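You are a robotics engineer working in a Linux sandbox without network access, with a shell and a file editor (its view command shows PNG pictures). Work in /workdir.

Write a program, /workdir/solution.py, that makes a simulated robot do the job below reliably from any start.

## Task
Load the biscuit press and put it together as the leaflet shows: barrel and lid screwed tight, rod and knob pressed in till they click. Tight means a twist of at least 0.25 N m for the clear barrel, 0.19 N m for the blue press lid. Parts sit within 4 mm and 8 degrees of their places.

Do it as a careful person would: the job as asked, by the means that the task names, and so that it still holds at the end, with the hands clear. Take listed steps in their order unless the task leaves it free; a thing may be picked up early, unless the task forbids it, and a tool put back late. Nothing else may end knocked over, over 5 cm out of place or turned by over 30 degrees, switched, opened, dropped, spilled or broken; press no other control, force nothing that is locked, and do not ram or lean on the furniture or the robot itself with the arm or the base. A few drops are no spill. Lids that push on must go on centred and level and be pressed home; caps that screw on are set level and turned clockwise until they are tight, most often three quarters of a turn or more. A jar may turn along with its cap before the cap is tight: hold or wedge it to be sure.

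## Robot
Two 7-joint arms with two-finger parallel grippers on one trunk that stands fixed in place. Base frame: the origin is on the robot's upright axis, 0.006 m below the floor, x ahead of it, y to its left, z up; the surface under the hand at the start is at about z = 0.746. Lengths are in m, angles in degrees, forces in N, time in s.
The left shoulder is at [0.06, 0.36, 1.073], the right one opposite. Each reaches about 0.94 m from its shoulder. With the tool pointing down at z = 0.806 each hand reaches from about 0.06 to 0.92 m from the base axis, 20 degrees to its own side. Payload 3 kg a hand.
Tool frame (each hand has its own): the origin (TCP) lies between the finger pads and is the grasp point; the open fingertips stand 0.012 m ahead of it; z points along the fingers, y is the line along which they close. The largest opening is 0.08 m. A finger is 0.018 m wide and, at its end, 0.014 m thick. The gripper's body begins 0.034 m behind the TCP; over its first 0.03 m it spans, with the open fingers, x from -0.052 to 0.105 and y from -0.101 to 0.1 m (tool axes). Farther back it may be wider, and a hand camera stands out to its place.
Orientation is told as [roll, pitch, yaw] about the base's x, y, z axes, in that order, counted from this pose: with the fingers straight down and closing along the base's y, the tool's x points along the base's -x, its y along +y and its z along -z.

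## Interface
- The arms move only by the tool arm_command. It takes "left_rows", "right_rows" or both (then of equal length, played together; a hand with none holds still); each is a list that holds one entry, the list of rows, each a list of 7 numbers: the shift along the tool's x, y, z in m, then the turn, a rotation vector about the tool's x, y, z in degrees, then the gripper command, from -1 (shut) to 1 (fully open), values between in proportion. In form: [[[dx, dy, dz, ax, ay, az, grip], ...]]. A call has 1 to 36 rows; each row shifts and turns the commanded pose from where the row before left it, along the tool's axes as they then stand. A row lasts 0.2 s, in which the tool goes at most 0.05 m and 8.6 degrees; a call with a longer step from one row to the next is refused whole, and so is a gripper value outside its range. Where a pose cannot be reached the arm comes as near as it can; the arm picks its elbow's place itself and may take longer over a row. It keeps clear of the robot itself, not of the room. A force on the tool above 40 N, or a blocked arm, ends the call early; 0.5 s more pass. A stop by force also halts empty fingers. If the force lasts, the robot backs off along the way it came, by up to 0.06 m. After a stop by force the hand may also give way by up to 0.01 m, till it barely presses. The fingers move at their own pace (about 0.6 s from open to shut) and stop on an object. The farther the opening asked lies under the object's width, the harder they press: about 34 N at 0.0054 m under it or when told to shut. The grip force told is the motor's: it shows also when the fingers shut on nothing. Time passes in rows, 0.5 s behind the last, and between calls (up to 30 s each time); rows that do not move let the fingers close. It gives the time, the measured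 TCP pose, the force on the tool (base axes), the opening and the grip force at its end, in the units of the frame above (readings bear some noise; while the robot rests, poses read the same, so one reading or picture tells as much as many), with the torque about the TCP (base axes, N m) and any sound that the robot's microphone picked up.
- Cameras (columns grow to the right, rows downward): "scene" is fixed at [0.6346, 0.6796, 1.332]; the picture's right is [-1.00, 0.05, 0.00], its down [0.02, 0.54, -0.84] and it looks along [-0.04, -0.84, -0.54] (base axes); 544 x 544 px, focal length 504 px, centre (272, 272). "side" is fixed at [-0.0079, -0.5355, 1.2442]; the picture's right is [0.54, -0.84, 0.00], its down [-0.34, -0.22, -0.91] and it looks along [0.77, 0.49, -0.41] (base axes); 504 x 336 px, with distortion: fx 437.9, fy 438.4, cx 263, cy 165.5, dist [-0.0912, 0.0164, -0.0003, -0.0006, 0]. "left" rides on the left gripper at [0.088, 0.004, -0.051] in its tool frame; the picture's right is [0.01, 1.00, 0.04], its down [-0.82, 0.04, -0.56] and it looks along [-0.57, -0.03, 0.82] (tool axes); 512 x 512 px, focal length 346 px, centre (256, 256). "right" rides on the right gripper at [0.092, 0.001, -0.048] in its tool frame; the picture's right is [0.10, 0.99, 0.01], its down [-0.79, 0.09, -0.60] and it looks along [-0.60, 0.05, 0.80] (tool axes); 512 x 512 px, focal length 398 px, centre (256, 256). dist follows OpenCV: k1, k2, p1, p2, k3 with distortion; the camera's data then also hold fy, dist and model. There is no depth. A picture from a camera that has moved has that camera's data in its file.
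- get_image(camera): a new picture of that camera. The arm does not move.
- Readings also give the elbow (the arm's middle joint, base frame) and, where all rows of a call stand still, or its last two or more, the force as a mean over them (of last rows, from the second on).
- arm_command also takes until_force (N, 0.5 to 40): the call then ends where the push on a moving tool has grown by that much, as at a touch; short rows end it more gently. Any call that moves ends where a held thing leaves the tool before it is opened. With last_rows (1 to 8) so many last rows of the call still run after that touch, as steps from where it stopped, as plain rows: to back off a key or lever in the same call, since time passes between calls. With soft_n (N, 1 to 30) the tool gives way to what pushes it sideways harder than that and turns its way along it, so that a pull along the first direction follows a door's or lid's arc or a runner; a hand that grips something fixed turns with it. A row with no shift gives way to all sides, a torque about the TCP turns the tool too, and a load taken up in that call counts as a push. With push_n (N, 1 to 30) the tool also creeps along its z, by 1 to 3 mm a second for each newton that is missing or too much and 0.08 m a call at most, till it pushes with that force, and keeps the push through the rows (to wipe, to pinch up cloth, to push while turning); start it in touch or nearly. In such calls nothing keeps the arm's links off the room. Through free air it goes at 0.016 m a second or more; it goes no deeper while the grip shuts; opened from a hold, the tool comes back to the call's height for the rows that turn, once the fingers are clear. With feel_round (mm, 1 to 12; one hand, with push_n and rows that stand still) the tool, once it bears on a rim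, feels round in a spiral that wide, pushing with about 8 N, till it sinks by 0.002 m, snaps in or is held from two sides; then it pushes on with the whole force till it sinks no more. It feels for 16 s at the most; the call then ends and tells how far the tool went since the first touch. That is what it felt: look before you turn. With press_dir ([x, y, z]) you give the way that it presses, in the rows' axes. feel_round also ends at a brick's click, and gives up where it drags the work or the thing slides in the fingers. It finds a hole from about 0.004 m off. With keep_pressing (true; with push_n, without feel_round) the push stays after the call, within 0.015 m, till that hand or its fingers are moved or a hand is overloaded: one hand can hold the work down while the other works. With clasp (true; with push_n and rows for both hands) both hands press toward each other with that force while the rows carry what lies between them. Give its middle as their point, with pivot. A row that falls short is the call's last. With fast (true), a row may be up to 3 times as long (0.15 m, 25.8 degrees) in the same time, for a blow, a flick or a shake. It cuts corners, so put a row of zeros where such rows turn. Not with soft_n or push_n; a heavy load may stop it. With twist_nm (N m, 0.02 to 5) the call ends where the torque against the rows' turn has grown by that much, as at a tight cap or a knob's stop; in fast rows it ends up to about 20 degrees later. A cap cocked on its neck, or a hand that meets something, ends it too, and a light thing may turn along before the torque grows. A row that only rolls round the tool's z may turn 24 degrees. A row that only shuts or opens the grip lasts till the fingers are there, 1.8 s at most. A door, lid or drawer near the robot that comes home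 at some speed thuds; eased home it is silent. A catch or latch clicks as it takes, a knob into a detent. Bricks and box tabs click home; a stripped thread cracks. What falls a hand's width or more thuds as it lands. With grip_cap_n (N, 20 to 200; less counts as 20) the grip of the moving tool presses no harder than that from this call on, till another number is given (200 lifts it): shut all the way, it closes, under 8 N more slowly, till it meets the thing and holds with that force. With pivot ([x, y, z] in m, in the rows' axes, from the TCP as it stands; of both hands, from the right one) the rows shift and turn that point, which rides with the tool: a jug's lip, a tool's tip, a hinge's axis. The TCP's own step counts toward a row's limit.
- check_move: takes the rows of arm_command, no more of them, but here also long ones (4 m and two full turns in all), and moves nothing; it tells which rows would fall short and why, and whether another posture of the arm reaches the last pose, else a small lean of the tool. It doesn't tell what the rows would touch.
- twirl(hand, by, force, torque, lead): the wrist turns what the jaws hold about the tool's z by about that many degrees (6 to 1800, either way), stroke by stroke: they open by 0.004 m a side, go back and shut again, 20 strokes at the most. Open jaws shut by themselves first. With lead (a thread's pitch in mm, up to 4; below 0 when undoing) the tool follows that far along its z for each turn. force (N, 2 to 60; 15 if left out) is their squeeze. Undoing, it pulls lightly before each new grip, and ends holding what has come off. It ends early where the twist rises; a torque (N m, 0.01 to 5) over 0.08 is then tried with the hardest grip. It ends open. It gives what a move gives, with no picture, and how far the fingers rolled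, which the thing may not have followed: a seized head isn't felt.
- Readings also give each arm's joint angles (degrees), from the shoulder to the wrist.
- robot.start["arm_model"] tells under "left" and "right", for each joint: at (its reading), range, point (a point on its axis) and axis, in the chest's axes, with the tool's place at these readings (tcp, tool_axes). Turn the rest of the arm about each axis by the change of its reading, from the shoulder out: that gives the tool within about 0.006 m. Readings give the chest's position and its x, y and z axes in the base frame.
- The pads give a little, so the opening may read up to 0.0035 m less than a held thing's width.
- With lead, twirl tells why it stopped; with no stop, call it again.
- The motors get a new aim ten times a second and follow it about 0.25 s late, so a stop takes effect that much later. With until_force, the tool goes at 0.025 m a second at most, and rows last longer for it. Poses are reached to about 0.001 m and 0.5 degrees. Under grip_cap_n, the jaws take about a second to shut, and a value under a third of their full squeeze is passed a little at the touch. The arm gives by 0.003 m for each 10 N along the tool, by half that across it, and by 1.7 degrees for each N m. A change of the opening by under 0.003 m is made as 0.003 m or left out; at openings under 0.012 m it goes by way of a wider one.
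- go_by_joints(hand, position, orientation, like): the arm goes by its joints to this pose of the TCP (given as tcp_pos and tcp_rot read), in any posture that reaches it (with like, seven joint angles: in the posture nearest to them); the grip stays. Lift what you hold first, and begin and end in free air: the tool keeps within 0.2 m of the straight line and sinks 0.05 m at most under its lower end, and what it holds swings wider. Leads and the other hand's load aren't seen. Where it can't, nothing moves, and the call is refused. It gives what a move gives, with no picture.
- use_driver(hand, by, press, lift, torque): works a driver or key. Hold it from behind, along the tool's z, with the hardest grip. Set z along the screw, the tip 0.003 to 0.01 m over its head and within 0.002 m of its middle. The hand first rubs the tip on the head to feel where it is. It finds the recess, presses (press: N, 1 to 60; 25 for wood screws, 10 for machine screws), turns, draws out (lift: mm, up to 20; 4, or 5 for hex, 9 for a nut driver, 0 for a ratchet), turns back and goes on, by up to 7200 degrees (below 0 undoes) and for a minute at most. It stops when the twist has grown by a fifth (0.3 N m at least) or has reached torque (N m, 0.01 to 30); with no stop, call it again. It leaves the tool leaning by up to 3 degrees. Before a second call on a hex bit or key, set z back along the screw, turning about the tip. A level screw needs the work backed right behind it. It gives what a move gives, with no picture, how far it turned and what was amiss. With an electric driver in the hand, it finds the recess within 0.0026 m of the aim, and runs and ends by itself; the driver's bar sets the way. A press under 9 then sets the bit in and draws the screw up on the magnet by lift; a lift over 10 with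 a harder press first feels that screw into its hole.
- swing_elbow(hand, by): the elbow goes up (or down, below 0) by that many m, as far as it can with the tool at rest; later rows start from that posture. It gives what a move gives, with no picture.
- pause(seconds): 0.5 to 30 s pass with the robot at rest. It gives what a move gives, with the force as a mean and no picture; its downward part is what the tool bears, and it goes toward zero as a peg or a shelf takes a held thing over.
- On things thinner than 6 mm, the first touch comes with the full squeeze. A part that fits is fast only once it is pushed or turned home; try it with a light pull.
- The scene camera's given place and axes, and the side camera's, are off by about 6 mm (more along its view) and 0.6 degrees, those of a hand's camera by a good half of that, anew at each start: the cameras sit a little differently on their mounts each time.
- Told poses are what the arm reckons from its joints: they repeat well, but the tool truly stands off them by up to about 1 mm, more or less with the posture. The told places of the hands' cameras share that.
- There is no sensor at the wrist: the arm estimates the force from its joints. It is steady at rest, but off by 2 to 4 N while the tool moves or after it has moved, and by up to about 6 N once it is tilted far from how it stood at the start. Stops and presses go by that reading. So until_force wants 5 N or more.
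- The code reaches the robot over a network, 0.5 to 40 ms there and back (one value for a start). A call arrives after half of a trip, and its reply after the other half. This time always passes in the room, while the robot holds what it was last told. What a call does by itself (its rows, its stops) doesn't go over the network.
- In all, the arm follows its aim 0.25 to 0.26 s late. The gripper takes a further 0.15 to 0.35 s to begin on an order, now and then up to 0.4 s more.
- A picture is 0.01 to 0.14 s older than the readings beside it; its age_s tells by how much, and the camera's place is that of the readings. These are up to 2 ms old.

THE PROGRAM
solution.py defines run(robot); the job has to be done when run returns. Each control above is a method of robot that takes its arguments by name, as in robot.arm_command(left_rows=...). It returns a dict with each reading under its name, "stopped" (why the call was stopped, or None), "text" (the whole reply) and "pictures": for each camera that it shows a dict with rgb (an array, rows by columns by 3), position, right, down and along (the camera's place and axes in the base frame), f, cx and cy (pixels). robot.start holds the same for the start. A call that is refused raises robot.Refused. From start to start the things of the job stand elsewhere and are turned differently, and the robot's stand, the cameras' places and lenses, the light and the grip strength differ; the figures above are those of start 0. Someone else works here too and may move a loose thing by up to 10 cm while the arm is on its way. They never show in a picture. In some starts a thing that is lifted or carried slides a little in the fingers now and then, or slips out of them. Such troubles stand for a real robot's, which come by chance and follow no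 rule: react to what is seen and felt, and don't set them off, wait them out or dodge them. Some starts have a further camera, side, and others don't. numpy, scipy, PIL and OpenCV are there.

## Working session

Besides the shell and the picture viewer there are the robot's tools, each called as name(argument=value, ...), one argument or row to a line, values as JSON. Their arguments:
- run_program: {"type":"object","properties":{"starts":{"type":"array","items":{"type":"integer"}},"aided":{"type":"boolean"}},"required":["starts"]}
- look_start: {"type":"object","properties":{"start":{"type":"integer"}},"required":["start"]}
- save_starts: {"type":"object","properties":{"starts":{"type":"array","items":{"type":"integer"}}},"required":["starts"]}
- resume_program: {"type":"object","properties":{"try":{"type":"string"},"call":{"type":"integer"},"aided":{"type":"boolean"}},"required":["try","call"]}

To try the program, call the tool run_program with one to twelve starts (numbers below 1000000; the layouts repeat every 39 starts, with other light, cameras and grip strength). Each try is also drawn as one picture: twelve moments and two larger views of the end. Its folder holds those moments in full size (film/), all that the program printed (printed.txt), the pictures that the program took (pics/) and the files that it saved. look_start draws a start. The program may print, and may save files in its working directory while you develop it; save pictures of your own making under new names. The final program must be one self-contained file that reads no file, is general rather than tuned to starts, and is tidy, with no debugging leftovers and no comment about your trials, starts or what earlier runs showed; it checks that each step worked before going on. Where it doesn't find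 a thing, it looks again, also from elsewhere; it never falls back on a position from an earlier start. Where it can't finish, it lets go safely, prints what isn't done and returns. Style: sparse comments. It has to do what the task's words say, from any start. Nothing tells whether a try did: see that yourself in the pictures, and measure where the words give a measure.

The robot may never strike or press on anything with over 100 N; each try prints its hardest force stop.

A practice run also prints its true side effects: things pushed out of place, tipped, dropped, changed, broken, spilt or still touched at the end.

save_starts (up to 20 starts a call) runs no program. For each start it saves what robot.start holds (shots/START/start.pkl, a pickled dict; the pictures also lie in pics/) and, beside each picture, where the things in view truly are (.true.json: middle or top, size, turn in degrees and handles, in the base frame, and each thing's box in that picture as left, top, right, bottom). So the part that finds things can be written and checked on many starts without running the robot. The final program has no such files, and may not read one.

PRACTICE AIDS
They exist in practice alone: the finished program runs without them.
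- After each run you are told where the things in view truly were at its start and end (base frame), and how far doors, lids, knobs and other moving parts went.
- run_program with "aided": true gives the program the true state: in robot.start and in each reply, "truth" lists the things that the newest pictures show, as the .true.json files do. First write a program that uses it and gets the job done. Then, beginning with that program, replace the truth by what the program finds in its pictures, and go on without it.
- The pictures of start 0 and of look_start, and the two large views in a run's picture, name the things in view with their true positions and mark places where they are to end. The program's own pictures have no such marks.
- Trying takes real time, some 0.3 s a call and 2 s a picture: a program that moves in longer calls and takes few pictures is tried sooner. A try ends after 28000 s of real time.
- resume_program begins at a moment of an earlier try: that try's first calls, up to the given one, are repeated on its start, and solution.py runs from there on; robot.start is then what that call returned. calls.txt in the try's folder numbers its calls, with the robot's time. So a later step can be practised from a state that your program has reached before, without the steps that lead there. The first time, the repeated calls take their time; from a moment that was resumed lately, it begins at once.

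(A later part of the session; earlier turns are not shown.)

```bash
cd /workdir && sed -n 660,950p dev/task.py; cat tools/build.sh
```

```text
        def at(angle, depth=0):
            return turn(Z * angle, part.centre) @ raised(middle, -depth - sunk)

        def twist():
            return abs(holder.reading("torque")[2] - slack)

        sunk = strains = 0
        for _ in range(18):
            arm.jaws(2 * part.radius + 0.02)
            angle = (middle[:3, :3] @ between(middle, arm.pose)[1])[2]
            arm.aim = arm.pose
            arm.move(*[at(a) for a in np.linspace(angle, span / 2, int(abs(span / 2 - angle) / 8) + 2)[1:]])
            slack = holder and holder.reading("torque")[2]
            if not self.grip(arm, part):
                raise Trouble(f"the fingers missed the {part.name}")
            arm.move(at(span / 2, 0.003))
            level, angle, bound = arm.pose[2, 3], span / 2, False
            while angle > 8 - span / 2 and not bound:
                pace = 8 if turned < 500 else 3
                angles = np.arange(angle - pace, -span / 2 - 1, -pace)
                if arm.move(*[at(a, 0.003 + PITCH * (span / 2 - a) / 360) for a in angles], twist_nm=0.4):
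                    break
                bound = not holder
                for step in range(12 * bool(holder)):
                    arm.move(turn(Z * -1.5, part.centre) @ arm.aim)
                    if twist() > max(TIGHT - 0.04 * strains, 0.4):  # a weak grip slips before it reaches the full twist
                        return sunk + level - arm.pose[2, 3]
                    if step > 3 and twist() < 0.2:
                        break
                    strains += step > 3 and twist() > 0.33
                angle = (middle[:3, :3] @ between(middle, arm.pose)[1])[2]
            sunk += level - arm.pose[2, 3]
            turned += span
            arm.nudge(Z * (arm.pose[2, 3] - arm.aim[2, 3]))
            if not holder and (bound or turned >= 720 and sunk > (0.004 if turned < 960 else 0.001)):
                return sunk
        raise Trouble(f"the {part.name} does not get tight")

    def unscrew(self, arm, axis):
        """Lifts the held part off its mate. If the other hand comes up too, the thread has caught and is undone."""
        part, = arm.load
        for _ in range(16):
            start = arm.aim = arm.pose
            limit = arm.other.pose[2, 3] + 0.0017
            if all(arm.move(raised(start, up), step=0.003) and arm.other.pose[2, 3] < limit for up in (0.008, 0.014)):
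                arm.nudge(Z * 0.03, step=0.005)
                return
            stroke = [turn(Z * angle, axis) @ raised(start, 0.002) for angle in range(0, 31, 5)]
            arm.move(*stroke, step=0.003)
            arm.jaws(OPEN)
            arm.move(*stroke[::-1], start)
            self.grip(arm, part)
        self.release(arm)
        raise Trouble(f"the {part.name} does not come off")

    def tighten_barrel(self):
        foot, barrel = self.parts["foot"], self.parts["barrel"]
        arm, holder = self.roles()
        self.look_over_press(arm)
        # The foot is too low to be held on the table, so the press is lifted for the last turn.
        options = [(500 * lift + cost, *option) for lift in (0.055, 0.08, 0.11, 0.15, 0.2)
                   for cost, *option in self.holds(holder, foot.centre + Z * lift)]
        lift = self.plan.rank(options, OPEN, self.press, alone=True)[0][1][-1][2, 3] - foot.centre[2] + 0.005
        with self.enclosed(arm, barrel, (-90, -75, -105), 0, 120) as middle:
            self.screw(arm, barrel, middle, 120)
            barrel.pose[2, 3], middle[2, 3] = self.seat(barrel), arm.pose[2, 3]
            arm.load = {part: np.linalg.solve(arm.pose, part.pose) for part in self.press}
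            try:
                arm.move(raised(arm.pose, 0.01), raised(middle, lift), step=0.02)
                arm.load = {}
                with self.steadied(holder, foot, foot.centre[2], 57):
                    self.screw(arm, barrel, arm.pose, 80, 720, holder)
            finally:
                arm.load = {}
                if arm.gripping():
                    landing = raised(arm.pose, middle[2, 3] - arm.pose[2, 3])
                    arm.trim(raised(landing, 0.03), step=0.02)
                    arm.lower(raised(landing, -0.01))
                for part in self.press:
                    part.pose = shift([*part.centre[:2], self.seat(part)])

    def holding_barrel(self, holder):
        barrel = self.parts["barrel"]
        return self.steadied(holder, barrel, top_of(barrel)[2] - mm(10) - 0.02, 46, *BARREL_HOLD)

    def tighten_lid(self):
        lid = self.parts["lid"]
        arm, holder = self.roles()
        self.look_over_press(arm)
        with self.enclosed(arm, lid, LID_YAWS, LID_TILT, 80) as middle, self.holding_barrel(holder):
            self.screw(arm, lid, middle, 80, 0, holder)
        lid.pose[2, 3] = self.seat(lid)

    def try_on(self, arm, entry):
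        """How far below its mate's rim the held part sinks."""
        goal = raised(entry, -0.015)
        arm.trim(raised(entry, 0.008), step=0.01)
        rim = level = arm.land(shift(X * 0.006) @ goal)
        for hop in spiral(3, 0.001):
            arm.nudge(Z * 0.005)
            rim, level = max(rim, level), arm.land(shift(hop) @ goal)
            if level < rim - 0.002:
                return rim - arm.wiggle(shift(hop) @ goal)
        return 0

    def try_lid(self):
        """The barrel's ends look alike, but only one takes the lid's thread: over the other the lid slides home."""
        barrel, lid = self.parts["barrel"], self.parts["lid"]
        self.set_down(self.take(barrel, lying_too=True), self.work_spots(barrel, [lid]))
        press, self.press[:] = self.press[:], [barrel]
        try:
            self.look_over_press(self.roles()[0])
            arm = self.take(lid, arms=[holder.other for holder in self.holders(barrel.centre, [barrel, lid])])
            home = lid.centre * [1, 1, 0]
            self.present(arm, barrel)
            entries = [self.entry(arm, barrel, yaw * arm.sign) for yaw in LID_YAWS]
            options = [(10 * rank, arm, [raised(entry, 0.03), entry, turn(Z * 30, barrel.centre) @ entry])
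                       for rank, entry in enumerate(entries)]
            entry = self.plan.go(options, arm.width, [barrel])[1][1]
            with self.holding_barrel(arm.other):
                sunk = self.try_on(arm, entry)
                self.unscrew(arm, barrel.centre)
        finally:
            self.press[:] = press
        if sunk > mm(10) - 0.002:
            barrel.pose = barrel.pose @ turn(X * 180)
        barrel.reversible = sunk < 0.001
        self.set_down(arm, [home])
        if barrel.reversible:
            raise Trouble("the lid did not go onto the barrel")

    def click(self, arm, part, top):
        """Presses a part home with shut fingertips, while the other hand takes the load off the dough."""
        # Turned askew to the holder, the hand passes beside the holder's camera.
        tools = [tool_pose(top + Z * 0.022, heading(-arm.other.pose[:3, 2]) + askew) for askew in (42, -42)]
        above = self.plan.go([(0, arm, [raised(tool, 0.03), tool]) for tool in tools], 0, self.press, alone=True)[1][1]
        arm.trim(above, step=0.015)
        arm.lower(raised(above, -0.02))
        level = arm.pose[2, 3]
        for _ in range(12):
            arm.nudge(-Z * 0.002, step=0.001)
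            if self.rig.clicks or abs(arm.reading("force")[2]) > 35 or level - arm.pose[2, 3] > 0.0035:
                break
        arm.move(raised(above, 0.04), step=0.015)
        part.pose[2, 3] = self.seat(part, not self.rig.clicks)

    @contextlib.contextmanager
    def perched(self, holder):
        """Rests the held piston on the barrel's rim, which bears more than the fingers can; yields how far it moved."""
        home = holder.pose
        up, aside = Z * (mm(20) + 0.006), mm(17) * unit(home[:3, 2] * [-1, -1, 0])
        holder.move(shift(up) @ home, shift(up + aside) @ home, step=0.004)
        holder.lower(shift(aside + Z * mm(15)) @ home)
        try:
            yield aside + Z * mm(20)
        finally:
            holder.trim(shift(up + aside + Z * 0.004) @ home, step=0.004)
            for hop in spiral(2, 0.0008):
                holder.trim(shift(up + hop) @ home, step=0.004)
                if holder.lower(shift(hop + Z * 0.005) @ home):
                    break
                holder.nudge(Z * 0.005)
            holder.lower(shift(hop) @ home)

    # The job

    def stand_foot(self):
        foot = self.parts["foot"]
        self.touch_table(next(self.scene.free_spots((0.5, 0))))
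        arm = self.take(foot)
        self.set_down(arm, self.work_spots(foot, self.parts.values()))
        for each in (arm, arm.other):
            self.calibrate(each)
        self.press.append(foot)

    def fit_disc(self):
        disc = self.parts["disc"]
        self.put_in(disc)
        arm = self.roles()[0]
        views = self.circle_round(arm, disc, tool_pose(disc.centre, -30 * arm.sign), 0.07)
        # The star's edges in the two pictures coincide on the disc's seat only if it lies flat.
        patch = square(22, mm(0.5)) + top_of(disc)
        overlap = max(coincidence(views, patch + Z * rise) for rise in np.linspace(-0.003, 0.003, 13))
        rise = self.disc_rise() if overlap > 0.36 else np.inf
        if abs(rise) < 0.004:
            return
        self.press.remove(disc)
        if rise > 0:
            self.tip_out_disc(heading(leaning(disc, views, disc.centre + Z * 0.007, [27], 0.0015, self.press)[:3, 2]))
        raise Trouble("the disc did not lie flat in the foot")

    def disc_rise(self):
        """How far above the disc's place in the foot the fingertips come to rest."""
        disc = self.parts["disc"]
        top = np.array([*self.parts["foot"].centre[:2], self.seat(disc) + disc.length / 2])
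        return self.feel_level(top, 0.007) - top[2]

    def tip_out_disc(self, low_side):
        """A cocked disc jams when it is pressed, so it is let out just over the table."""
        foot, disc = self.parts["foot"], self.parts["disc"]
        home, disc.pose = foot.centre * [1, 1, 0], self.scene.resting(disc, disc.pose)
        arm = self.pick(foot, Approach((-20, -10, 0), 0, low_side + np.arange(-60, 61, 15)), self.arms)
        tilts = np.linspace(0, 110, 8) + np.degrees(np.arcsin(arm.pose[2, 0]))
        spots = zip(range(3), self.scene.free_spots((0.48, 0.2 * arm.sign)))
        options = []
        for (rank, spot), yaw, height in itertools.product(spots, YAWS, (0.06, 0.09, 0.12)):
            point = spot + Z * (self.scene.table + height)
            options.append((25 * rank + 1000 * height, arm, [tool_pose(point, yaw, tilt) for tilt in tilts]))
        with contextlib.suppress(Cramped):
            poses = self.plan.go(options, arm.width)[1]
            arm.move(*poses, swing=5)
            arm.move(*poses[::-1])
        disc.pose = self.scene.resting(disc, shift(foot.centre))
        self.set_down(arm, [home])
        if self.disc_rise() > -0.004:
            self.enrol(disc)

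    def fit_barrel(self):
        if self.parts["barrel"].reversible:
            self.try_lid()
        self.add("barrel")
        self.tighten_barrel()

    def fit_rod(self):
        rod, piston = self.parts["rod"], self.parts["piston"]
        self.add("rod")
        for support in (lambda _: contextlib.nullcontext(0), self.perched):
            arm, holder = self.roles()
            with self.steadied(holder, piston, self.scene.table + mm(115) + 0.011, 20), support(holder) as moved:
                self.click(arm, rod, top_of(rod) + moved)
            if self.rig.clicks:
                return
        raise Trouble("the rod did not click")

    def fit_lid(self):
        self.add("lid")
        self.tighten_lid()

    def fit_knob(self):
        knob = self.parts["knob"]
        self.add("knob")
        arm, holder = self.roles()
        with self.steadied(holder, self.parts["rod"], self.scene.table + mm(161.5), 12, tilts=(92,), back=0.002):
            self.click(arm, knob, top_of(knob))
        if not self.rig.clicks:
            raise Trouble("the knob did not click")
        self.check(knob)

    def free_hands(self):
        for arm in self.arms:
            load = list(arm.load)
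            if load and arm.gripping():
                with contextlib.suppress(Trouble):
                    self.plan.park(arm.other)
                with contextlib.suppress(Trouble):
                    self.set_down(arm)
            if arm.load and arm.gripping():
                with contextlib.suppress(Trouble):
                    arm.lower(raised(arm.pose, self.scene.table - load[0].surface()[:, 2].min()))
                self.release(arm)
            for part in load:
                part.pose = self.scene.resting(part, part.pose)
            arm.load = {}
        with contextlib.suppress(Trouble):
            self.withdraw()

    def withdraw(self):
        upper, lower = sorted(self.arms, key=lambda one: -one.pose[2, 3])
        with contextlib.suppress(Cramped):
            self.plan.park(upper)
        self.plan.park(lower)
        self.plan.park(upper)

    def steps(self):
        return [
            ("look over the table", self.survey),
            ("stand the foot", self.stand_foot),
            ("lay in the star disc", self.fit_disc),
            ("screw in the barrel", self.fit_barrel),
            ("load the dough", lambda: self.add("dough")),
            ("put in the piston", lambda: self.add("piston")),
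            ("click in the rod", self.fit_rod),
            ("screw on the lid", self.fit_lid),
            ("slip on the collar", lambda: self.add("collar")),
            ("slip on the handle", lambda: self.add("handle")),
            ("click on the knob", self.fit_knob),
        ]


#!/bin/bash
# build.sh [final]
cd /workdir/dev; cat core.py parts.py view.py find.py scene.py plan.py task.py main.py > ../solution.py
[ "$1" = final ] || cat dbg.py >> ../solution.py
python3 -c "import ast;ast.parse(open('../solution.py').read())" && wc -l ../solution.py
```

```bash
cd /workdir && rm -f resume.txt && cp -r dev dev_bak16 && bash tools/build.sh final && cp solution.py final_v2.py && awk 'length>120' solution.py | wc -l && python3 -m pyflakes solution.py 2>&1 | head
```

```text
2184 ../solution.py
0
python3.13: No module named pyflakes
```

run_program(
  starts=[5018,5019,5020,5021,5022,5023,5024,5025,5026,5027],
  aided=false,
)

```text
start 5018: the program ran to its end; ended at 1638 s after 1082 calls; force stops 0; side effects: none; picture: runs/098_start5018/film.png
truly, at the start (base frame, m): press foot middle [0.681, 0.048, 0.746], turned 25.0 degrees; star disc middle [0.571, 0.071, 0.764], turned -129.0 degrees; chilled dough log middle [0.557, 0.29, 0.771], turned -86.0 degrees; white piston middle [0.535, -0.177, 0.747], turned -54.0 degrees; red dosing collar middle [0.772, -0.028, 0.743], turned -59.0 degrees; black cross handle middle [0.721, -0.096, 0.742], turned 162.0 degrees; clear barrel middle [0.813, 0.095, 0.757], turned 22.0 degrees; piston rod middle [0.541, 0.01, 0.781], turned -3.0 degrees; blue press lid middle [0.654, -0.304, 0.746], turned -55.0 degrees; blue end knob middle [0.691, 0.204, 0.743], turned 36.0 degrees; biscuit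 chimney middle [0.654, 0.398, 0.753], turned -49.0 degrees; biscuit fence middle [0.771, 0.281, 0.759], turned -88.0 degrees; parts holder middle [0.559, 0.043, 0.749], turned -118.0 degrees; biscuit fence middle [0.768, 0.38, 0.759], turned -88.0 degrees; red lollipop middle [0.831, 0.262, 0.774], turned -88.0 degrees; biscuit rack middle [0.799, 0.331, 0.743], turned -88.0 degrees
truly, at the end (base frame, m): press foot middle [0.417, -0.032, 0.746], turned -57.0 degrees; star disc middle [0.416, -0.031, 0.747], turned 151.0 degrees; chilled dough log middle [0.415, -0.032, 0.786], turned -162.0 degrees; white piston middle [0.417, -0.032, 0.836], turned 17.0 degrees; red dosing collar middle [0.417, -0.032, 0.865], turned 16.0 degrees; black cross handle middle [0.417, -0.031, 0.903], turned 179.0 degrees; clear barrel middle [0.417, -0.032, 0.795], turned 29.0 degrees; piston rod middle [0.417, -0.032, 0.877], turned -83.0 degrees; blue press lid middle [0.417, -0.032, 0.844], turned 85.0 degrees; blue end knob middle [0.417, -0.032, 0.92], turned -40.0 degrees; biscuit chimney middle [0.654, 0.398, 0.753], turned -49.0 degrees
The press is loaded and put together.

start 5019: the program ran to its end; ended at 1519 s after 1010 calls; force stops 0; side effects: none; picture: runs/098_start5019/film.png
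truly, at the start (base frame, m): press foot middle [0.716, 0.06, 0.757], turned -88.0 degrees; star disc middle [0.645, 0.216, 0.776], turned -79.0 degrees; chilled dough log middle [0.788, 0.169, 0.783], turned -76.0 degrees; white piston middle [0.786, -0.158, 0.758], turned 78.0 degrees; red dosing collar middle [0.817, 0.121, 0.753], turned 99.0 degrees; black cross handle middle [0.817, -0.004, 0.752], turned 69.0 degrees; clear barrel middle [0.716, -0.057, 0.768], turned 110.0 degrees; piston rod middle [0.638, 0.148, 0.793], turned -142.0 degrees; blue press lid middle [0.718, -0.283, 0.757], turned -153.0 degrees; blue end knob middle [0.772, -0.056, 0.754], turned -25.0 degrees; parts holder middle [0.645, 0.186, 0.759], turned -100.0 degrees; biscuit fence middle [0.804, 0.324, 0.769], turned -101.0 degrees; red lollipop middle [0.858, 0.294, 0.784], turned -101.0 degrees; biscuit chimney middle [0.743, 0.418, 0.764], turned -144.0 degrees; biscuit tree middle [0.871, 0.364, 0.785], turned -101.0 degrees; biscuit rack middle [0.842, 0.367, 0.753], turned -101.0 degrees
truly, at the end (base frame, m): press foot middle [0.485, 0.0, 0.757], turned -175.0 degrees; star disc middle [0.485, 0.0, 0.757], turned 74.0 degrees; chilled dough log middle [0.485, 0.001, 0.797], turned -158.0 degrees; white piston middle [0.484, 0.0, 0.849], turned 162.0 degrees; red dosing collar middle [0.485, 0.0, 0.879], turned 26.0 degrees; black cross handle middle [0.484, 0.0, 0.918], turned 11.0 degrees; clear barrel middle [0.485, 0.0, 0.807], turned 36.0 degrees; piston rod middle [0.484, 0.0, 0.892], turned 133.0 degrees; blue press lid middle [0.485, 0.0, 0.858], turned -155.0 degrees; blue end knob middle [0.484, 0.0, 0.936], turned 49.0 degrees
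The press is loaded and put together.

start 5020: the program ran to its end; ended at 1758 s after 1231 calls; force stops 0; side effects: none; picture: runs/098_start5020/film.png
truly, at the start (base frame, m): press foot middle [0.586, 0.015, 0.744], turned 34.0 degrees; star disc middle [0.711, 0.2, 0.763], turned -99.0 degrees; chilled dough log middle [0.777, 0.009, 0.77], turned -80.0 degrees; white piston middle [0.72, -0.253, 0.746], turned -54.0 degrees; red dosing collar middle [0.799, 0.169, 0.741], turned 40.0 degrees; black cross handle middle [0.606, -0.251, 0.74], turned 9.0 degrees; clear barrel middle [0.716, 0.014, 0.755], turned -100.0 degrees; piston rod middle [0.702, 0.132, 0.779], turned 165.0 degrees; blue press lid middle [0.793, -0.077, 0.745], turned 150.0 degrees; blue end knob middle [0.693, -0.097, 0.741], turned 80.0 degrees; red lollipop middle [0.654, 0.286, 0.77], turned -138.0 degrees; biscuit fence middle [0.63, 0.34, 0.756], turned -138.0 degrees; biscuit tree middle [0.704, 0.331, 0.771], turned -138.0 degrees; biscuit chimney middle [0.567, 0.42, 0.752], turned -94.0 degrees; biscuit fence middle [0.699, 0.403, 0.756], turned -138.0 degrees; biscuit rack middle [0.684, 0.351, 0.741], turned -138.0 degrees
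truly, at the end (base frame, m): press foot middle [0.481, 0.0, 0.744], turned -25.0 degrees; star disc middle [0.481, 0.0, 0.745], turned 172.0 degrees; chilled dough log middle [0.482, 0.001, 0.784], turned -160.0 degrees; white piston middle [0.482, 0.0, 0.834], turned 16.0 degrees; red dosing collar middle [0.482, 0.0, 0.862], turned -38.0 degrees; black cross handle middle [0.482, 0.001, 0.9], turned 0.0 degrees; clear barrel middle [0.481, 0.0, 0.793], turned -43.0 degrees; piston rod middle [0.482, 0.0, 0.874], turned 84.0 degrees; blue press lid middle [0.481, 0.0, 0.842], turned 161.0 degrees; blue end knob middle [0.482, 0.0, 0.917], turned 152.0 degrees; biscuit chimney middle [0.567, 0.42, 0.752], turned -94.0 degrees; biscuit fence middle [0.63, 0.34, 0.756], turned -138.0 degrees; red lollipop middle [0.654, 0.286, 0.77], turned -138.0 degrees; biscuit fence middle [0.699, 0.403, 0.756], turned -138.0 degrees; biscuit tree middle [0.704, 0.331, 0.771], turned -138.0 degrees; biscuit rack middle [0.684, 0.351, 0.741], turned -138.0 degrees
Trouble while trying to screw in the barrel: something is in the fingers' way
The press is loaded and put together.

start 5021: the program ran to its end; ended at 1599 s after 1034 calls; force stops 0; side effects: none; picture: runs/098_start5021/film.png
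truly, at the start (base frame, m): press foot middle [0.667, 0.01, 0.743], turned -1.0 degrees; star disc middle [0.648, 0.287, 0.764], turned -75.0 degrees; chilled dough log middle [0.404, 0.119, 0.772], turned -115.0 degrees; white piston middle [0.573, 0.125, 0.745], turned -177.0 degrees; red dosing collar middle [0.666, 0.068, 0.74], turned 169.0 degrees; black cross handle middle [0.752, 0.059, 0.739], turned -66.0 degrees; clear barrel middle [0.774, 0.311, 0.755], turned -69.0 degrees; piston rod middle [0.678, 0.223, 0.783], turned -11.0 degrees; blue press lid middle [0.815, -0.057, 0.744], turned -67.0 degrees; blue end knob middle [0.735, -0.133, 0.74], turned -35.0 degrees; red lollipop middle [0.676, 0.436, 0.768], turned -83.0 degrees; biscuit fence middle [0.617, 0.447, 0.754], turned -83.0 degrees; biscuit chimney middle [0.542, 0.461, 0.748], turned -41.0 degrees; parts holder middle [0.659, 0.261, 0.747], turned -63.0 degrees; biscuit tree middle [0.668, 0.503, 0.769], turned -83.0 degrees; biscuit rack middle [0.64, 0.498, 0.739], turned -83.0 degrees
truly, at the end (base frame, m): press foot middle [0.489, -0.01, 0.743], turned -27.0 degrees; star disc middle [0.489, -0.01, 0.744], turned -71.0 degrees; chilled dough log middle [0.49, -0.011, 0.788], turned -105.0 degrees; white piston middle [0.489, -0.011, 0.845], turned 108.0 degrees; red dosing collar middle [0.489, -0.011, 0.877], turned 99.0 degrees; black cross handle middle [0.488, -0.011, 0.92], turned 1.0 degrees; clear barrel middle [0.489, -0.01, 0.799], turned -9.0 degrees; piston rod middle [0.489, -0.011, 0.891], turned -86.0 degrees; blue press lid middle [0.489, -0.01, 0.854], turned 178.0 degrees; blue end knob middle [0.489, -0.011, 0.939], turned 38.0 degrees; biscuit chimney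 middle [0.542, 0.461, 0.748], turned -41.0 degrees; biscuit fence middle [0.617, 0.447, 0.754], turned -83.0 degrees; red lollipop middle [0.676, 0.436, 0.768], turned -83.0 degrees; biscuit fence middle [0.606, 0.541, 0.754], turned -83.0 degrees; biscuit tree middle [0.668, 0.503, 0.769], turned -83.0 degrees; biscuit rack middle [0.64, 0.498, 0.739], turned -83.0 degrees
The press is loaded and put together.

start 5022: the program ran to its end; ended at 1774 s after 1234 calls; force stops 0; side effects: none; picture: runs/098_start5022/film.png
truly, at the start (base frame, m): press foot middle [0.715, -0.258, 0.747], turned -127.0 degrees; star disc middle [0.703, 0.106, 0.765], turned 83.0 degrees; chilled dough log middle [0.788, 0.074, 0.772], turned 91.0 degrees; white piston middle [0.553, -0.28, 0.748], turned -158.0 degrees; red dosing collar middle [0.554, -0.133, 0.743], turned -77.0 degrees; black cross handle middle [0.84, -0.169, 0.743], turned 68.0 degrees; clear barrel middle [0.798, -0.007, 0.757], turned 167.0 degrees; piston rod middle [0.684, 0.044, 0.782], turned -162.0 degrees; blue press lid middle [0.791, -0.416, 0.747], turned 64.0 degrees; blue end knob middle [0.773, -0.211, 0.744], turned 99.0 degrees; parts holder middle [0.696, 0.08, 0.75], turned -109.0 degrees; biscuit fence middle [0.745, 0.216, 0.758], turned -92.0 degrees; red lollipop middle [0.8, 0.196, 0.772], turned -92.0 degrees; biscuit chimney middle [0.668, 0.315, 0.754], turned -83.0 degrees
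truly, at the end (base frame, m): press foot middle [0.476, -0.002, 0.747], turned -141.0 degrees; star disc middle [0.476, -0.002, 0.748], turned -36.0 degrees; chilled dough log middle [0.473, -0.002, 0.786], turned 40.0 degrees; white piston middle [0.476, -0.002, 0.837], turned -89.0 degrees; red dosing collar middle [0.477, -0.002, 0.865], turned -2.0 degrees; black cross handle middle [0.477, -0.002, 0.904], turned 1.0 degrees; clear barrel middle [0.476, -0.002, 0.796], turned -11.0 degrees; piston rod middle [0.476, -0.002, 0.878], turned 117.0 degrees; blue press lid middle [0.476, -0.002, 0.845], turned 6.0 degrees; blue end knob middle [0.476, -0.002, 0.92], turned 177.0 degrees; biscuit chimney middle [0.668, 0.315, 0.754], turned -83.0 degrees
Trouble while trying to screw in the barrel: the lid slipped out of the fingers
The press is loaded and put together.

start 5023: the program ran to its end; ended at 2329 s after 1725 calls; force stops 0; side effects: none; picture: runs/098_start5023/film.png
truly, at the start (base frame, m): press foot middle [0.618, 0.143, 0.755], turned 154.0 degrees; star disc middle [0.449, 0.232, 0.775], turned 120.0 degrees; chilled dough log middle [0.765, 0.404, 0.782], turned -173.0 degrees; white piston middle [0.603, 0.275, 0.756], turned -145.0 degrees; red dosing collar middle [0.661, 0.035, 0.751], turned 48.0 degrees; black cross handle middle [0.675, -0.082, 0.75], turned -157.0 degrees; clear barrel middle [0.688, 0.177, 0.766], turned -61.0 degrees; piston rod middle [0.471, 0.164, 0.793], turned -114.0 degrees; blue press lid middle [0.485, -0.116, 0.755], turned 89.0 degrees; blue end knob middle [0.76, 0.239, 0.752], turned 146.0 degrees; red lollipop middle [0.669, 0.418, 0.782], turned -108.0 degrees; biscuit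 fence middle [0.618, 0.455, 0.767], turned -108.0 degrees; biscuit chimney middle [0.565, 0.583, 0.76], turned -40.0 degrees; biscuit tree middle [0.691, 0.486, 0.783], turned -108.0 degrees; parts holder middle [0.46, 0.204, 0.758], turned -76.0 degrees; biscuit rack middle [0.662, 0.494, 0.751], turned -108.0 degrees
truly, at the end (base frame, m): press foot middle [0.478, 0.004, 0.755], turned 173.0 degrees; star disc middle [0.477, 0.003, 0.756], turned 99.0 degrees; chilled dough log middle [0.479, 0.004, 0.798], turned 72.0 degrees; white piston middle [0.478, 0.004, 0.852], turned 128.0 degrees; red dosing collar middle [0.478, 0.004, 0.884], turned 59.0 degrees; black cross handle middle [0.478, 0.004, 0.925], turned -180.0 degrees; clear barrel middle [0.478, 0.004, 0.808], turned 52.0 degrees; piston rod middle [0.478, 0.004, 0.897], turned 161.0 degrees; blue press lid middle [0.478, 0.004, 0.861], turned -62.0 degrees; blue end knob middle [0.478, 0.004, 0.943], turned 71.0 degrees; biscuit fence middle [0.618, 0.455, 0.767], turned -108.0 degrees; red lollipop middle [0.669, 0.418, 0.782], turned -108.0 degrees; biscuit chimney middle [0.565, 0.583, 0.76], turned -40.0 degrees; parts holder middle [0.46, 0.203, 0.758], turned -76.0 degrees; biscuit fence middle [0.649, 0.55, 0.767], turned -108.0 degrees; biscuit tree middle [0.691, 0.486, 0.783], turned -108.0 degrees
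Trouble while trying to screw in the barrel: the barrel slipped out of the fingers
Trouble while trying to load the dough: the dough slipped out of the fingers
Trouble while trying to slip on the handle: the handle slipped out of the fingers
The press is loaded and put together.

start 5024: the program ran to its end; ended at 2475 s after 1678 calls; force stops 0; side effects: none; picture: runs/098_start5024/film.png
truly, at the start (base frame, m): press foot middle [0.712, -0.052, 0.746], turned -100.0 degrees; star disc middle [0.666, 0.187, 0.768], turned 51.0 degrees; chilled dough log middle [0.753, 0.186, 0.776], turned -54.0 degrees; white piston middle [0.752, -0.218, 0.748], turned 149.0 degrees; red dosing collar middle [0.676, -0.29, 0.743], turned -124.0 degrees; black cross handle middle [0.458, -0.292, 0.741], turned -135.0 degrees; clear barrel middle [0.864, 0.12, 0.759], turned -123.0 degrees; piston rod middle [0.623, 0.116, 0.787], turned -135.0 degrees; blue press lid middle [0.587, -0.121, 0.747], turned -158.0 degrees; blue end knob middle [0.794, -0.014, 0.743], turned -72.0 degrees; parts holder middle [0.646, 0.153, 0.75], turned -122.0 degrees; biscuit chimney middle [0.632, 0.379, 0.753], turned -58.0 degrees; biscuit fence middle [0.833, 0.255, 0.757], turned -67.0 degrees; biscuit fence middle [0.795, 0.344, 0.757], turned -67.0 degrees; red lollipop middle [0.894, 0.26, 0.771], turned -67.0 degrees; biscuit tree middle [0.867, 0.324, 0.772], turned -67.0 degrees
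truly, at the end (base frame, m): press foot middle [0.481, 0.0, 0.746], turned -118.0 degrees; star disc middle [0.48, 0.001, 0.747], turned 95.0 degrees; chilled dough log middle [0.477, -0.001, 0.792], turned -140.0 degrees; white piston middle [0.48, 0.0, 0.851], turned -149.0 degrees; red dosing collar middle [0.48, 0.0, 0.884], turned -49.0 degrees; black cross handle middle [0.479, 0.0, 0.928], turned 180.0 degrees; clear barrel middle [0.481, 0.0, 0.803], turned 149.0 degrees; piston rod middle [0.48, 0.0, 0.898], turned 137.0 degrees; blue press lid middle [0.481, 0.0, 0.86], turned -176.0 degrees; blue end knob middle [0.48, 0.0, 0.948], turned -12.0 degrees; biscuit chimney middle [0.632, 0.379, 0.753], turned -58.0 degrees
Trouble while trying to screw in the barrel: there is no free way for the hand
Trouble while trying to screw in the barrel: the barrel slipped out of the fingers
Trouble while trying to slip on the handle: the handle slipped out of the fingers
Trouble while trying to slip on the handle: the handle slipped out of the fingers
The press is loaded and put together.

start 5025: the program ran to its end; ended at 1694 s after 1128 calls; force stops 0; side effects: none; picture: runs/098_start5025/film.png
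truly, at the start (base frame, m): press foot middle [0.503, -0.223, 0.746], turned -132.0 degrees; star disc middle [0.762, 0.067, 0.767], turned 118.0 degrees; chilled dough log middle [0.622, 0.048, 0.775], turned 145.0 degrees; white piston middle [0.598, -0.374, 0.747], turned -99.0 degrees; red dosing collar middle [0.489, -0.051, 0.742], turned 102.0 degrees; black cross handle middle [0.778, -0.252, 0.741], turned 87.0 degrees; clear barrel middle [0.68, -0.22, 0.758], turned 31.0 degrees; piston rod middle [0.756, -0.014, 0.786], turned -61.0 degrees; blue press lid middle [0.742, -0.13, 0.746], turned -161.0 degrees; blue end knob middle [0.551, -0.087, 0.742], turned -73.0 degrees; biscuit chimney middle [0.678, 0.317, 0.751], turned -52.0 degrees; biscuit fence middle [0.764, 0.215, 0.757], turned -107.0 degrees; red lollipop middle [0.814, 0.179, 0.771], turned -107.0 degrees; parts holder middle [0.759, 0.029, 0.749], turned -93.0 degrees; biscuit fence middle [0.793, 0.307, 0.757], turned -107.0 degrees; biscuit tree middle [0.835, 0.246, 0.772], turned -107.0 degrees
truly, at the end (base frame, m): press foot middle [0.458, 0.024, 0.746], turned -141.0 degrees; star disc middle [0.458, 0.023, 0.747], turned -13.0 degrees; chilled dough log middle [0.459, 0.024, 0.791], turned 83.0 degrees; white piston middle [0.459, 0.024, 0.849], turned -31.0 degrees; red dosing collar middle [0.459, 0.024, 0.882], turned 57.0 degrees; black cross handle middle [0.459, 0.023, 0.926], turned 0.0 degrees; clear barrel middle [0.458, 0.024, 0.802], turned 123.0 degrees; piston rod middle [0.459, 0.024, 0.896], turned 12.0 degrees; blue press lid middle [0.458, 0.024, 0.859], turned -79.0 degrees; blue end knob middle [0.459, 0.024, 0.945], turned 16.0 degrees; biscuit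 chimney middle [0.678, 0.317, 0.751], turned -52.0 degrees
Trouble while trying to stand the foot: the foot slipped out of the fingers
The press is loaded and put together.

start 5026: the program ran to its end; ended at 1612 s after 1096 calls; force stops 0; side effects: none; picture: runs/098_start5026/film.png
truly, at the start (base frame, m): press foot middle [0.611, -0.209, 0.749], turned 106.0 degrees; star disc middle [0.671, 0.002, 0.768], turned 60.0 degrees; chilled dough log middle [0.741, 0.109, 0.775], turned -92.0 degrees; white piston middle [0.657, -0.334, 0.75], turned -142.0 degrees; red dosing collar middle [0.793, -0.179, 0.746], turned 16.0 degrees; black cross handle middle [0.889, -0.377, 0.745], turned 113.0 degrees; clear barrel middle [0.806, -0.105, 0.76], turned -169.0 degrees; piston rod middle [0.634, -0.05, 0.784], turned 176.0 degrees; blue press lid middle [0.699, -0.193, 0.749], turned -59.0 degrees; blue end knob middle [0.8, -0.023, 0.746], turned 45.0 degrees; biscuit chimney middle [0.622, 0.349, 0.757], turned -36.0 degrees; red lollipop middle [0.747, 0.252, 0.775], turned -120.0 degrees; biscuit fence middle [0.707, 0.297, 0.761], turned -120.0 degrees; parts holder middle [0.655, -0.019, 0.752], turned -124.0 degrees; biscuit tree middle [0.781, 0.311, 0.776], turned -120.0 degrees; biscuit rack middle [0.756, 0.324, 0.746], turned -120.0 degrees
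truly, at the end (base frame, m): press foot middle [0.482, -0.002, 0.749], turned 49.0 degrees; star disc middle [0.482, -0.002, 0.75], turned 63.0 degrees; chilled dough log middle [0.481, -0.002, 0.789], turned -178.0 degrees; white piston middle [0.482, -0.002, 0.839], turned -77.0 degrees; red dosing collar middle [0.482, -0.002, 0.868], turned 83.0 degrees; black cross handle middle [0.482, -0.002, 0.906], turned 169.0 degrees; clear barrel middle [0.482, -0.002, 0.798], turned 91.0 degrees; piston rod middle [0.482, -0.002, 0.88], turned -121.0 degrees; blue press lid middle [0.482, -0.002, 0.847], turned -2.0 degrees; blue end knob middle [0.482, -0.002, 0.923], turned 90.0 degrees; biscuit chimney middle [0.622, 0.349, 0.757], turned -36.0 degrees
The press is loaded and put together.

start 5027: the program ran to its end; ended at 2085 s after 1446 calls; force stops 0; side effects: none; picture: runs/098_start5027/film.png
truly, at the start (base frame, m): press foot middle [0.75, 0.184, 0.757], turned -60.0 degrees; star disc middle [0.621, 0.268, 0.776], turned -121.0 degrees; chilled dough log middle [0.803, 0.355, 0.784], turned -158.0 degrees; white piston middle [0.815, -0.222, 0.758], turned -57.0 degrees; red dosing collar middle [0.806, -0.142, 0.753], turned 89.0 degrees; black cross handle middle [0.691, 0.117, 0.752], turned 40.0 degrees; clear barrel middle [0.652, -0.09, 0.768], turned -74.0 degrees; piston rod middle [0.616, 0.198, 0.794], turned -18.0 degrees; blue press lid middle [0.659, -0.2, 0.757], turned 21.0 degrees; blue end knob middle [0.531, 0.062, 0.754], turned -151.0 degrees; parts holder middle [0.621, 0.237, 0.76], turned -97.0 degrees; red lollipop middle [0.726, 0.365, 0.783], turned -100.0 degrees; biscuit fence middle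 [0.672, 0.395, 0.769], turned -100.0 degrees; biscuit chimney middle [0.576, 0.504, 0.762], turned -70.0 degrees; biscuit tree middle [0.739, 0.434, 0.784], turned -100.0 degrees; biscuit rack middle [0.709, 0.437, 0.753], turned -100.0 degrees
truly, at the end (base frame, m): press foot middle [0.479, -0.006, 0.757], turned -83.0 degrees; star disc middle [0.48, -0.006, 0.758], turned 96.0 degrees; chilled dough log middle [0.481, -0.006, 0.799], turned 120.0 degrees; white piston middle [0.479, -0.006, 0.852], turned 13.0 degrees; red dosing collar middle [0.479, -0.006, 0.883], turned 164.0 degrees; black cross handle middle [0.479, -0.006, 0.924], turned 0.0 degrees; clear barrel middle [0.479, -0.006, 0.809], turned 65.0 degrees; piston rod middle [0.479, -0.006, 0.896], turned -94.0 degrees; blue press lid middle [0.479, -0.006, 0.861], turned 175.0 degrees; blue end knob middle [0.479, -0.006, 0.942], turned -106.0 degrees; biscuit chimney middle [0.576, 0.504, 0.762], turned -70.0 degrees; biscuit fence middle [0.672, 0.395, 0.769], turned -100.0 degrees; biscuit fence middle [0.689, 0.491, 0.769], turned -100.0 degrees; red lollipop middle [0.726, 0.365, 0.783], turned -100.0 degrees; parts holder middle [0.621, 0.237, 0.76], turned -97.0 degrees
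Trouble while trying to screw in the barrel: the lid slipped out of the fingers
Trouble while trying to screw in the barrel: the barrel slipped out of the fingers
The press is loaded and put together.
```

```bash
cd /workdir && ls runs/098_start5024 && ls runs/098_start5024/film | head -40 && ls runs/098_start5024/pics | tail -4 && cat tools/dough.py && cat tools/twists.py && sed -n 1,5p runs/098_start5024/calls.txt | cut -c1-400
```

```text
calls.txt
film
film.png
pics
printed.txt
solution.py
00_0s.png
01_49s.png
02_136s.png
03_202s.png
04_322s.png
05_574s.png
06_884s.png
07_1150s.png
08_1420s.png
09_1662s.png
10_2057s.png
11_2475s.png
993_right.json
993_right.png
996_right.json
996_right.png
import sys,re,glob,pickle
for f in sorted(g for a in sys.argv[1:] for g in glob.glob(f'/workdir/runs/{a}/trace.txt')):
    L=open(f).read(); k=re.search(r'END t \d+ k (\S+)',L)
    try: log=pickle.load(open(f.replace('trace.txt','log.pkl'),'rb'))[0]; sz=[e['T']['dough']['size'] for e in log if 'dough' in e['T']]; sz[0]
    except Exception: continue
    full=re.search(r'pick/nudge.* w \S+ (\S+)',L)
    for blk in re.findall(r'> pick \d+ dough.*?(?:pick/nudge[^\n]*|TROUBLE)',L,re.S):
        rows=[(m[1],float(m[2]),float(m[3])) for m in re.finditer(r'\. \d+ (grip/\S+|pick/grip|pick/nudge) .* w (\S+) (\S+)',blk)]
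        if not rows: continue
        out=[]
        for i in range(0,len(rows)-7,8): out.append('%.1f/%.1f>%.1f/%.1f'%(rows[i+1][1],rows[i+1][2],rows[i+5][1],sorted(r[2] for r in rows[i+4:i+7])[1]))
        print(f.split('/')[-2].replace('start',''),'D%.1f'%(sz[0][2]*1000/80*39),'w%.1f'%(38.5*float(k[1])),'G'+full[1][:2],*out,'end',[round(x*1000) for x in sz[-1][:2]])
import sys,re
for run in sys.argv[1:]:
    cur=None; out=[]
    for l in open(f'/workdir/runs/{run}/trace.txt'):
        if l.startswith(' > screw'):
            cur=dict(name=l.split()[4], held=len(l.split())>5, t=[]); out.append(cur)
        m=re.search(r'/screw [lr] .* Tz (\S+) (\S+)',l)
        if m and cur: cur['t'].append((float(m[1]),float(m[2])))
    print(run,*[f"{c['name']}: own {c['t'][-1][0]-c['t'][0][0]:.2f} holder {c['t'][-1][1]-c['t'][0][1]:.2f} ({len(c['t'])})" for c in out if c['held'] and c['t']])
1 3.0 s arm_command
2 4.8 s arm_command
3 5.5 s arm_command
4 5.5 s get_image
5 6.5 s arm_command
```

View /workdir/runs/098_start5024/film.png

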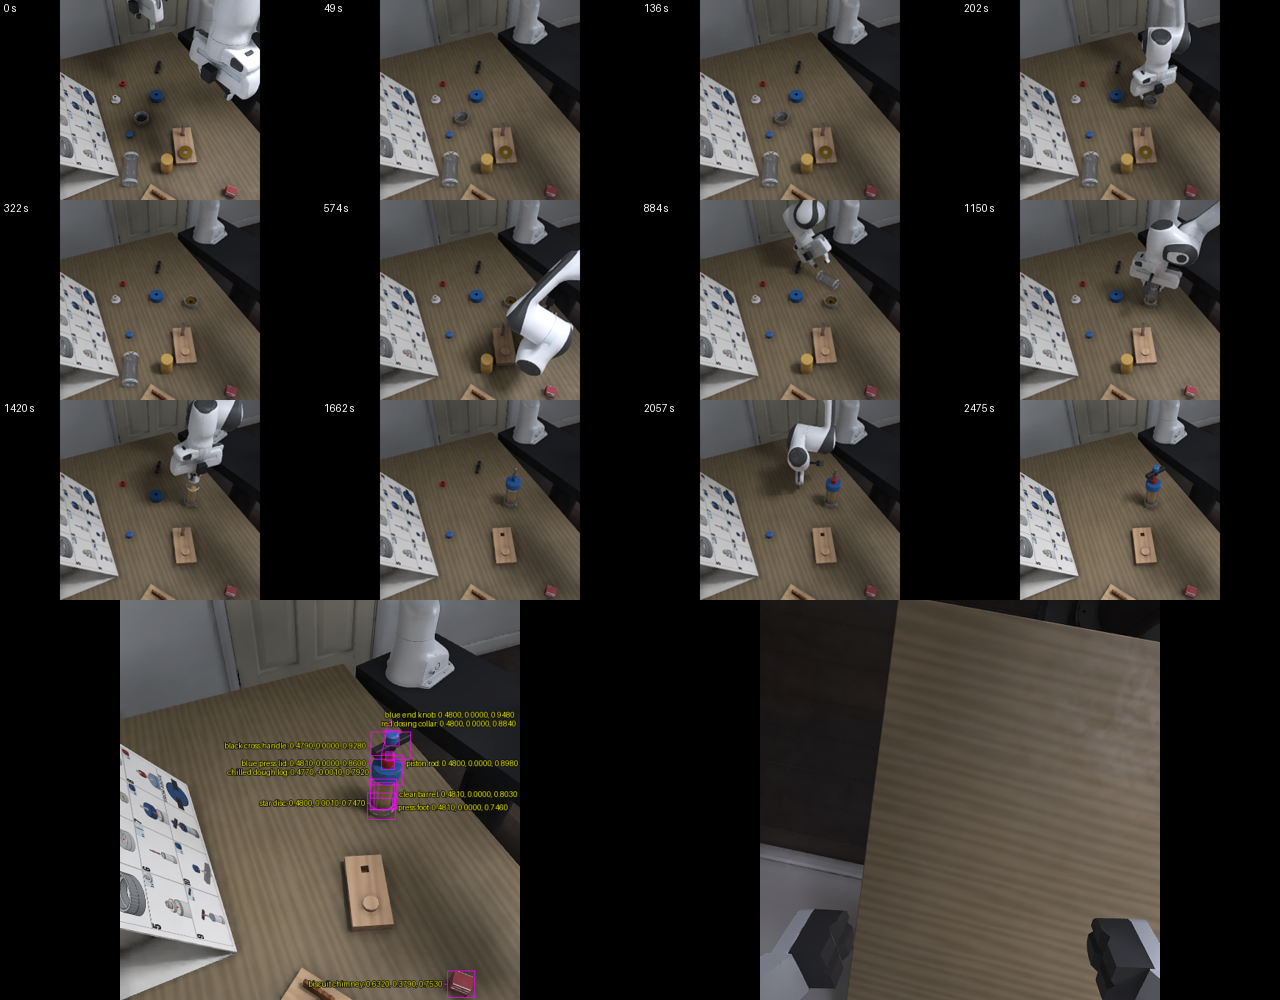

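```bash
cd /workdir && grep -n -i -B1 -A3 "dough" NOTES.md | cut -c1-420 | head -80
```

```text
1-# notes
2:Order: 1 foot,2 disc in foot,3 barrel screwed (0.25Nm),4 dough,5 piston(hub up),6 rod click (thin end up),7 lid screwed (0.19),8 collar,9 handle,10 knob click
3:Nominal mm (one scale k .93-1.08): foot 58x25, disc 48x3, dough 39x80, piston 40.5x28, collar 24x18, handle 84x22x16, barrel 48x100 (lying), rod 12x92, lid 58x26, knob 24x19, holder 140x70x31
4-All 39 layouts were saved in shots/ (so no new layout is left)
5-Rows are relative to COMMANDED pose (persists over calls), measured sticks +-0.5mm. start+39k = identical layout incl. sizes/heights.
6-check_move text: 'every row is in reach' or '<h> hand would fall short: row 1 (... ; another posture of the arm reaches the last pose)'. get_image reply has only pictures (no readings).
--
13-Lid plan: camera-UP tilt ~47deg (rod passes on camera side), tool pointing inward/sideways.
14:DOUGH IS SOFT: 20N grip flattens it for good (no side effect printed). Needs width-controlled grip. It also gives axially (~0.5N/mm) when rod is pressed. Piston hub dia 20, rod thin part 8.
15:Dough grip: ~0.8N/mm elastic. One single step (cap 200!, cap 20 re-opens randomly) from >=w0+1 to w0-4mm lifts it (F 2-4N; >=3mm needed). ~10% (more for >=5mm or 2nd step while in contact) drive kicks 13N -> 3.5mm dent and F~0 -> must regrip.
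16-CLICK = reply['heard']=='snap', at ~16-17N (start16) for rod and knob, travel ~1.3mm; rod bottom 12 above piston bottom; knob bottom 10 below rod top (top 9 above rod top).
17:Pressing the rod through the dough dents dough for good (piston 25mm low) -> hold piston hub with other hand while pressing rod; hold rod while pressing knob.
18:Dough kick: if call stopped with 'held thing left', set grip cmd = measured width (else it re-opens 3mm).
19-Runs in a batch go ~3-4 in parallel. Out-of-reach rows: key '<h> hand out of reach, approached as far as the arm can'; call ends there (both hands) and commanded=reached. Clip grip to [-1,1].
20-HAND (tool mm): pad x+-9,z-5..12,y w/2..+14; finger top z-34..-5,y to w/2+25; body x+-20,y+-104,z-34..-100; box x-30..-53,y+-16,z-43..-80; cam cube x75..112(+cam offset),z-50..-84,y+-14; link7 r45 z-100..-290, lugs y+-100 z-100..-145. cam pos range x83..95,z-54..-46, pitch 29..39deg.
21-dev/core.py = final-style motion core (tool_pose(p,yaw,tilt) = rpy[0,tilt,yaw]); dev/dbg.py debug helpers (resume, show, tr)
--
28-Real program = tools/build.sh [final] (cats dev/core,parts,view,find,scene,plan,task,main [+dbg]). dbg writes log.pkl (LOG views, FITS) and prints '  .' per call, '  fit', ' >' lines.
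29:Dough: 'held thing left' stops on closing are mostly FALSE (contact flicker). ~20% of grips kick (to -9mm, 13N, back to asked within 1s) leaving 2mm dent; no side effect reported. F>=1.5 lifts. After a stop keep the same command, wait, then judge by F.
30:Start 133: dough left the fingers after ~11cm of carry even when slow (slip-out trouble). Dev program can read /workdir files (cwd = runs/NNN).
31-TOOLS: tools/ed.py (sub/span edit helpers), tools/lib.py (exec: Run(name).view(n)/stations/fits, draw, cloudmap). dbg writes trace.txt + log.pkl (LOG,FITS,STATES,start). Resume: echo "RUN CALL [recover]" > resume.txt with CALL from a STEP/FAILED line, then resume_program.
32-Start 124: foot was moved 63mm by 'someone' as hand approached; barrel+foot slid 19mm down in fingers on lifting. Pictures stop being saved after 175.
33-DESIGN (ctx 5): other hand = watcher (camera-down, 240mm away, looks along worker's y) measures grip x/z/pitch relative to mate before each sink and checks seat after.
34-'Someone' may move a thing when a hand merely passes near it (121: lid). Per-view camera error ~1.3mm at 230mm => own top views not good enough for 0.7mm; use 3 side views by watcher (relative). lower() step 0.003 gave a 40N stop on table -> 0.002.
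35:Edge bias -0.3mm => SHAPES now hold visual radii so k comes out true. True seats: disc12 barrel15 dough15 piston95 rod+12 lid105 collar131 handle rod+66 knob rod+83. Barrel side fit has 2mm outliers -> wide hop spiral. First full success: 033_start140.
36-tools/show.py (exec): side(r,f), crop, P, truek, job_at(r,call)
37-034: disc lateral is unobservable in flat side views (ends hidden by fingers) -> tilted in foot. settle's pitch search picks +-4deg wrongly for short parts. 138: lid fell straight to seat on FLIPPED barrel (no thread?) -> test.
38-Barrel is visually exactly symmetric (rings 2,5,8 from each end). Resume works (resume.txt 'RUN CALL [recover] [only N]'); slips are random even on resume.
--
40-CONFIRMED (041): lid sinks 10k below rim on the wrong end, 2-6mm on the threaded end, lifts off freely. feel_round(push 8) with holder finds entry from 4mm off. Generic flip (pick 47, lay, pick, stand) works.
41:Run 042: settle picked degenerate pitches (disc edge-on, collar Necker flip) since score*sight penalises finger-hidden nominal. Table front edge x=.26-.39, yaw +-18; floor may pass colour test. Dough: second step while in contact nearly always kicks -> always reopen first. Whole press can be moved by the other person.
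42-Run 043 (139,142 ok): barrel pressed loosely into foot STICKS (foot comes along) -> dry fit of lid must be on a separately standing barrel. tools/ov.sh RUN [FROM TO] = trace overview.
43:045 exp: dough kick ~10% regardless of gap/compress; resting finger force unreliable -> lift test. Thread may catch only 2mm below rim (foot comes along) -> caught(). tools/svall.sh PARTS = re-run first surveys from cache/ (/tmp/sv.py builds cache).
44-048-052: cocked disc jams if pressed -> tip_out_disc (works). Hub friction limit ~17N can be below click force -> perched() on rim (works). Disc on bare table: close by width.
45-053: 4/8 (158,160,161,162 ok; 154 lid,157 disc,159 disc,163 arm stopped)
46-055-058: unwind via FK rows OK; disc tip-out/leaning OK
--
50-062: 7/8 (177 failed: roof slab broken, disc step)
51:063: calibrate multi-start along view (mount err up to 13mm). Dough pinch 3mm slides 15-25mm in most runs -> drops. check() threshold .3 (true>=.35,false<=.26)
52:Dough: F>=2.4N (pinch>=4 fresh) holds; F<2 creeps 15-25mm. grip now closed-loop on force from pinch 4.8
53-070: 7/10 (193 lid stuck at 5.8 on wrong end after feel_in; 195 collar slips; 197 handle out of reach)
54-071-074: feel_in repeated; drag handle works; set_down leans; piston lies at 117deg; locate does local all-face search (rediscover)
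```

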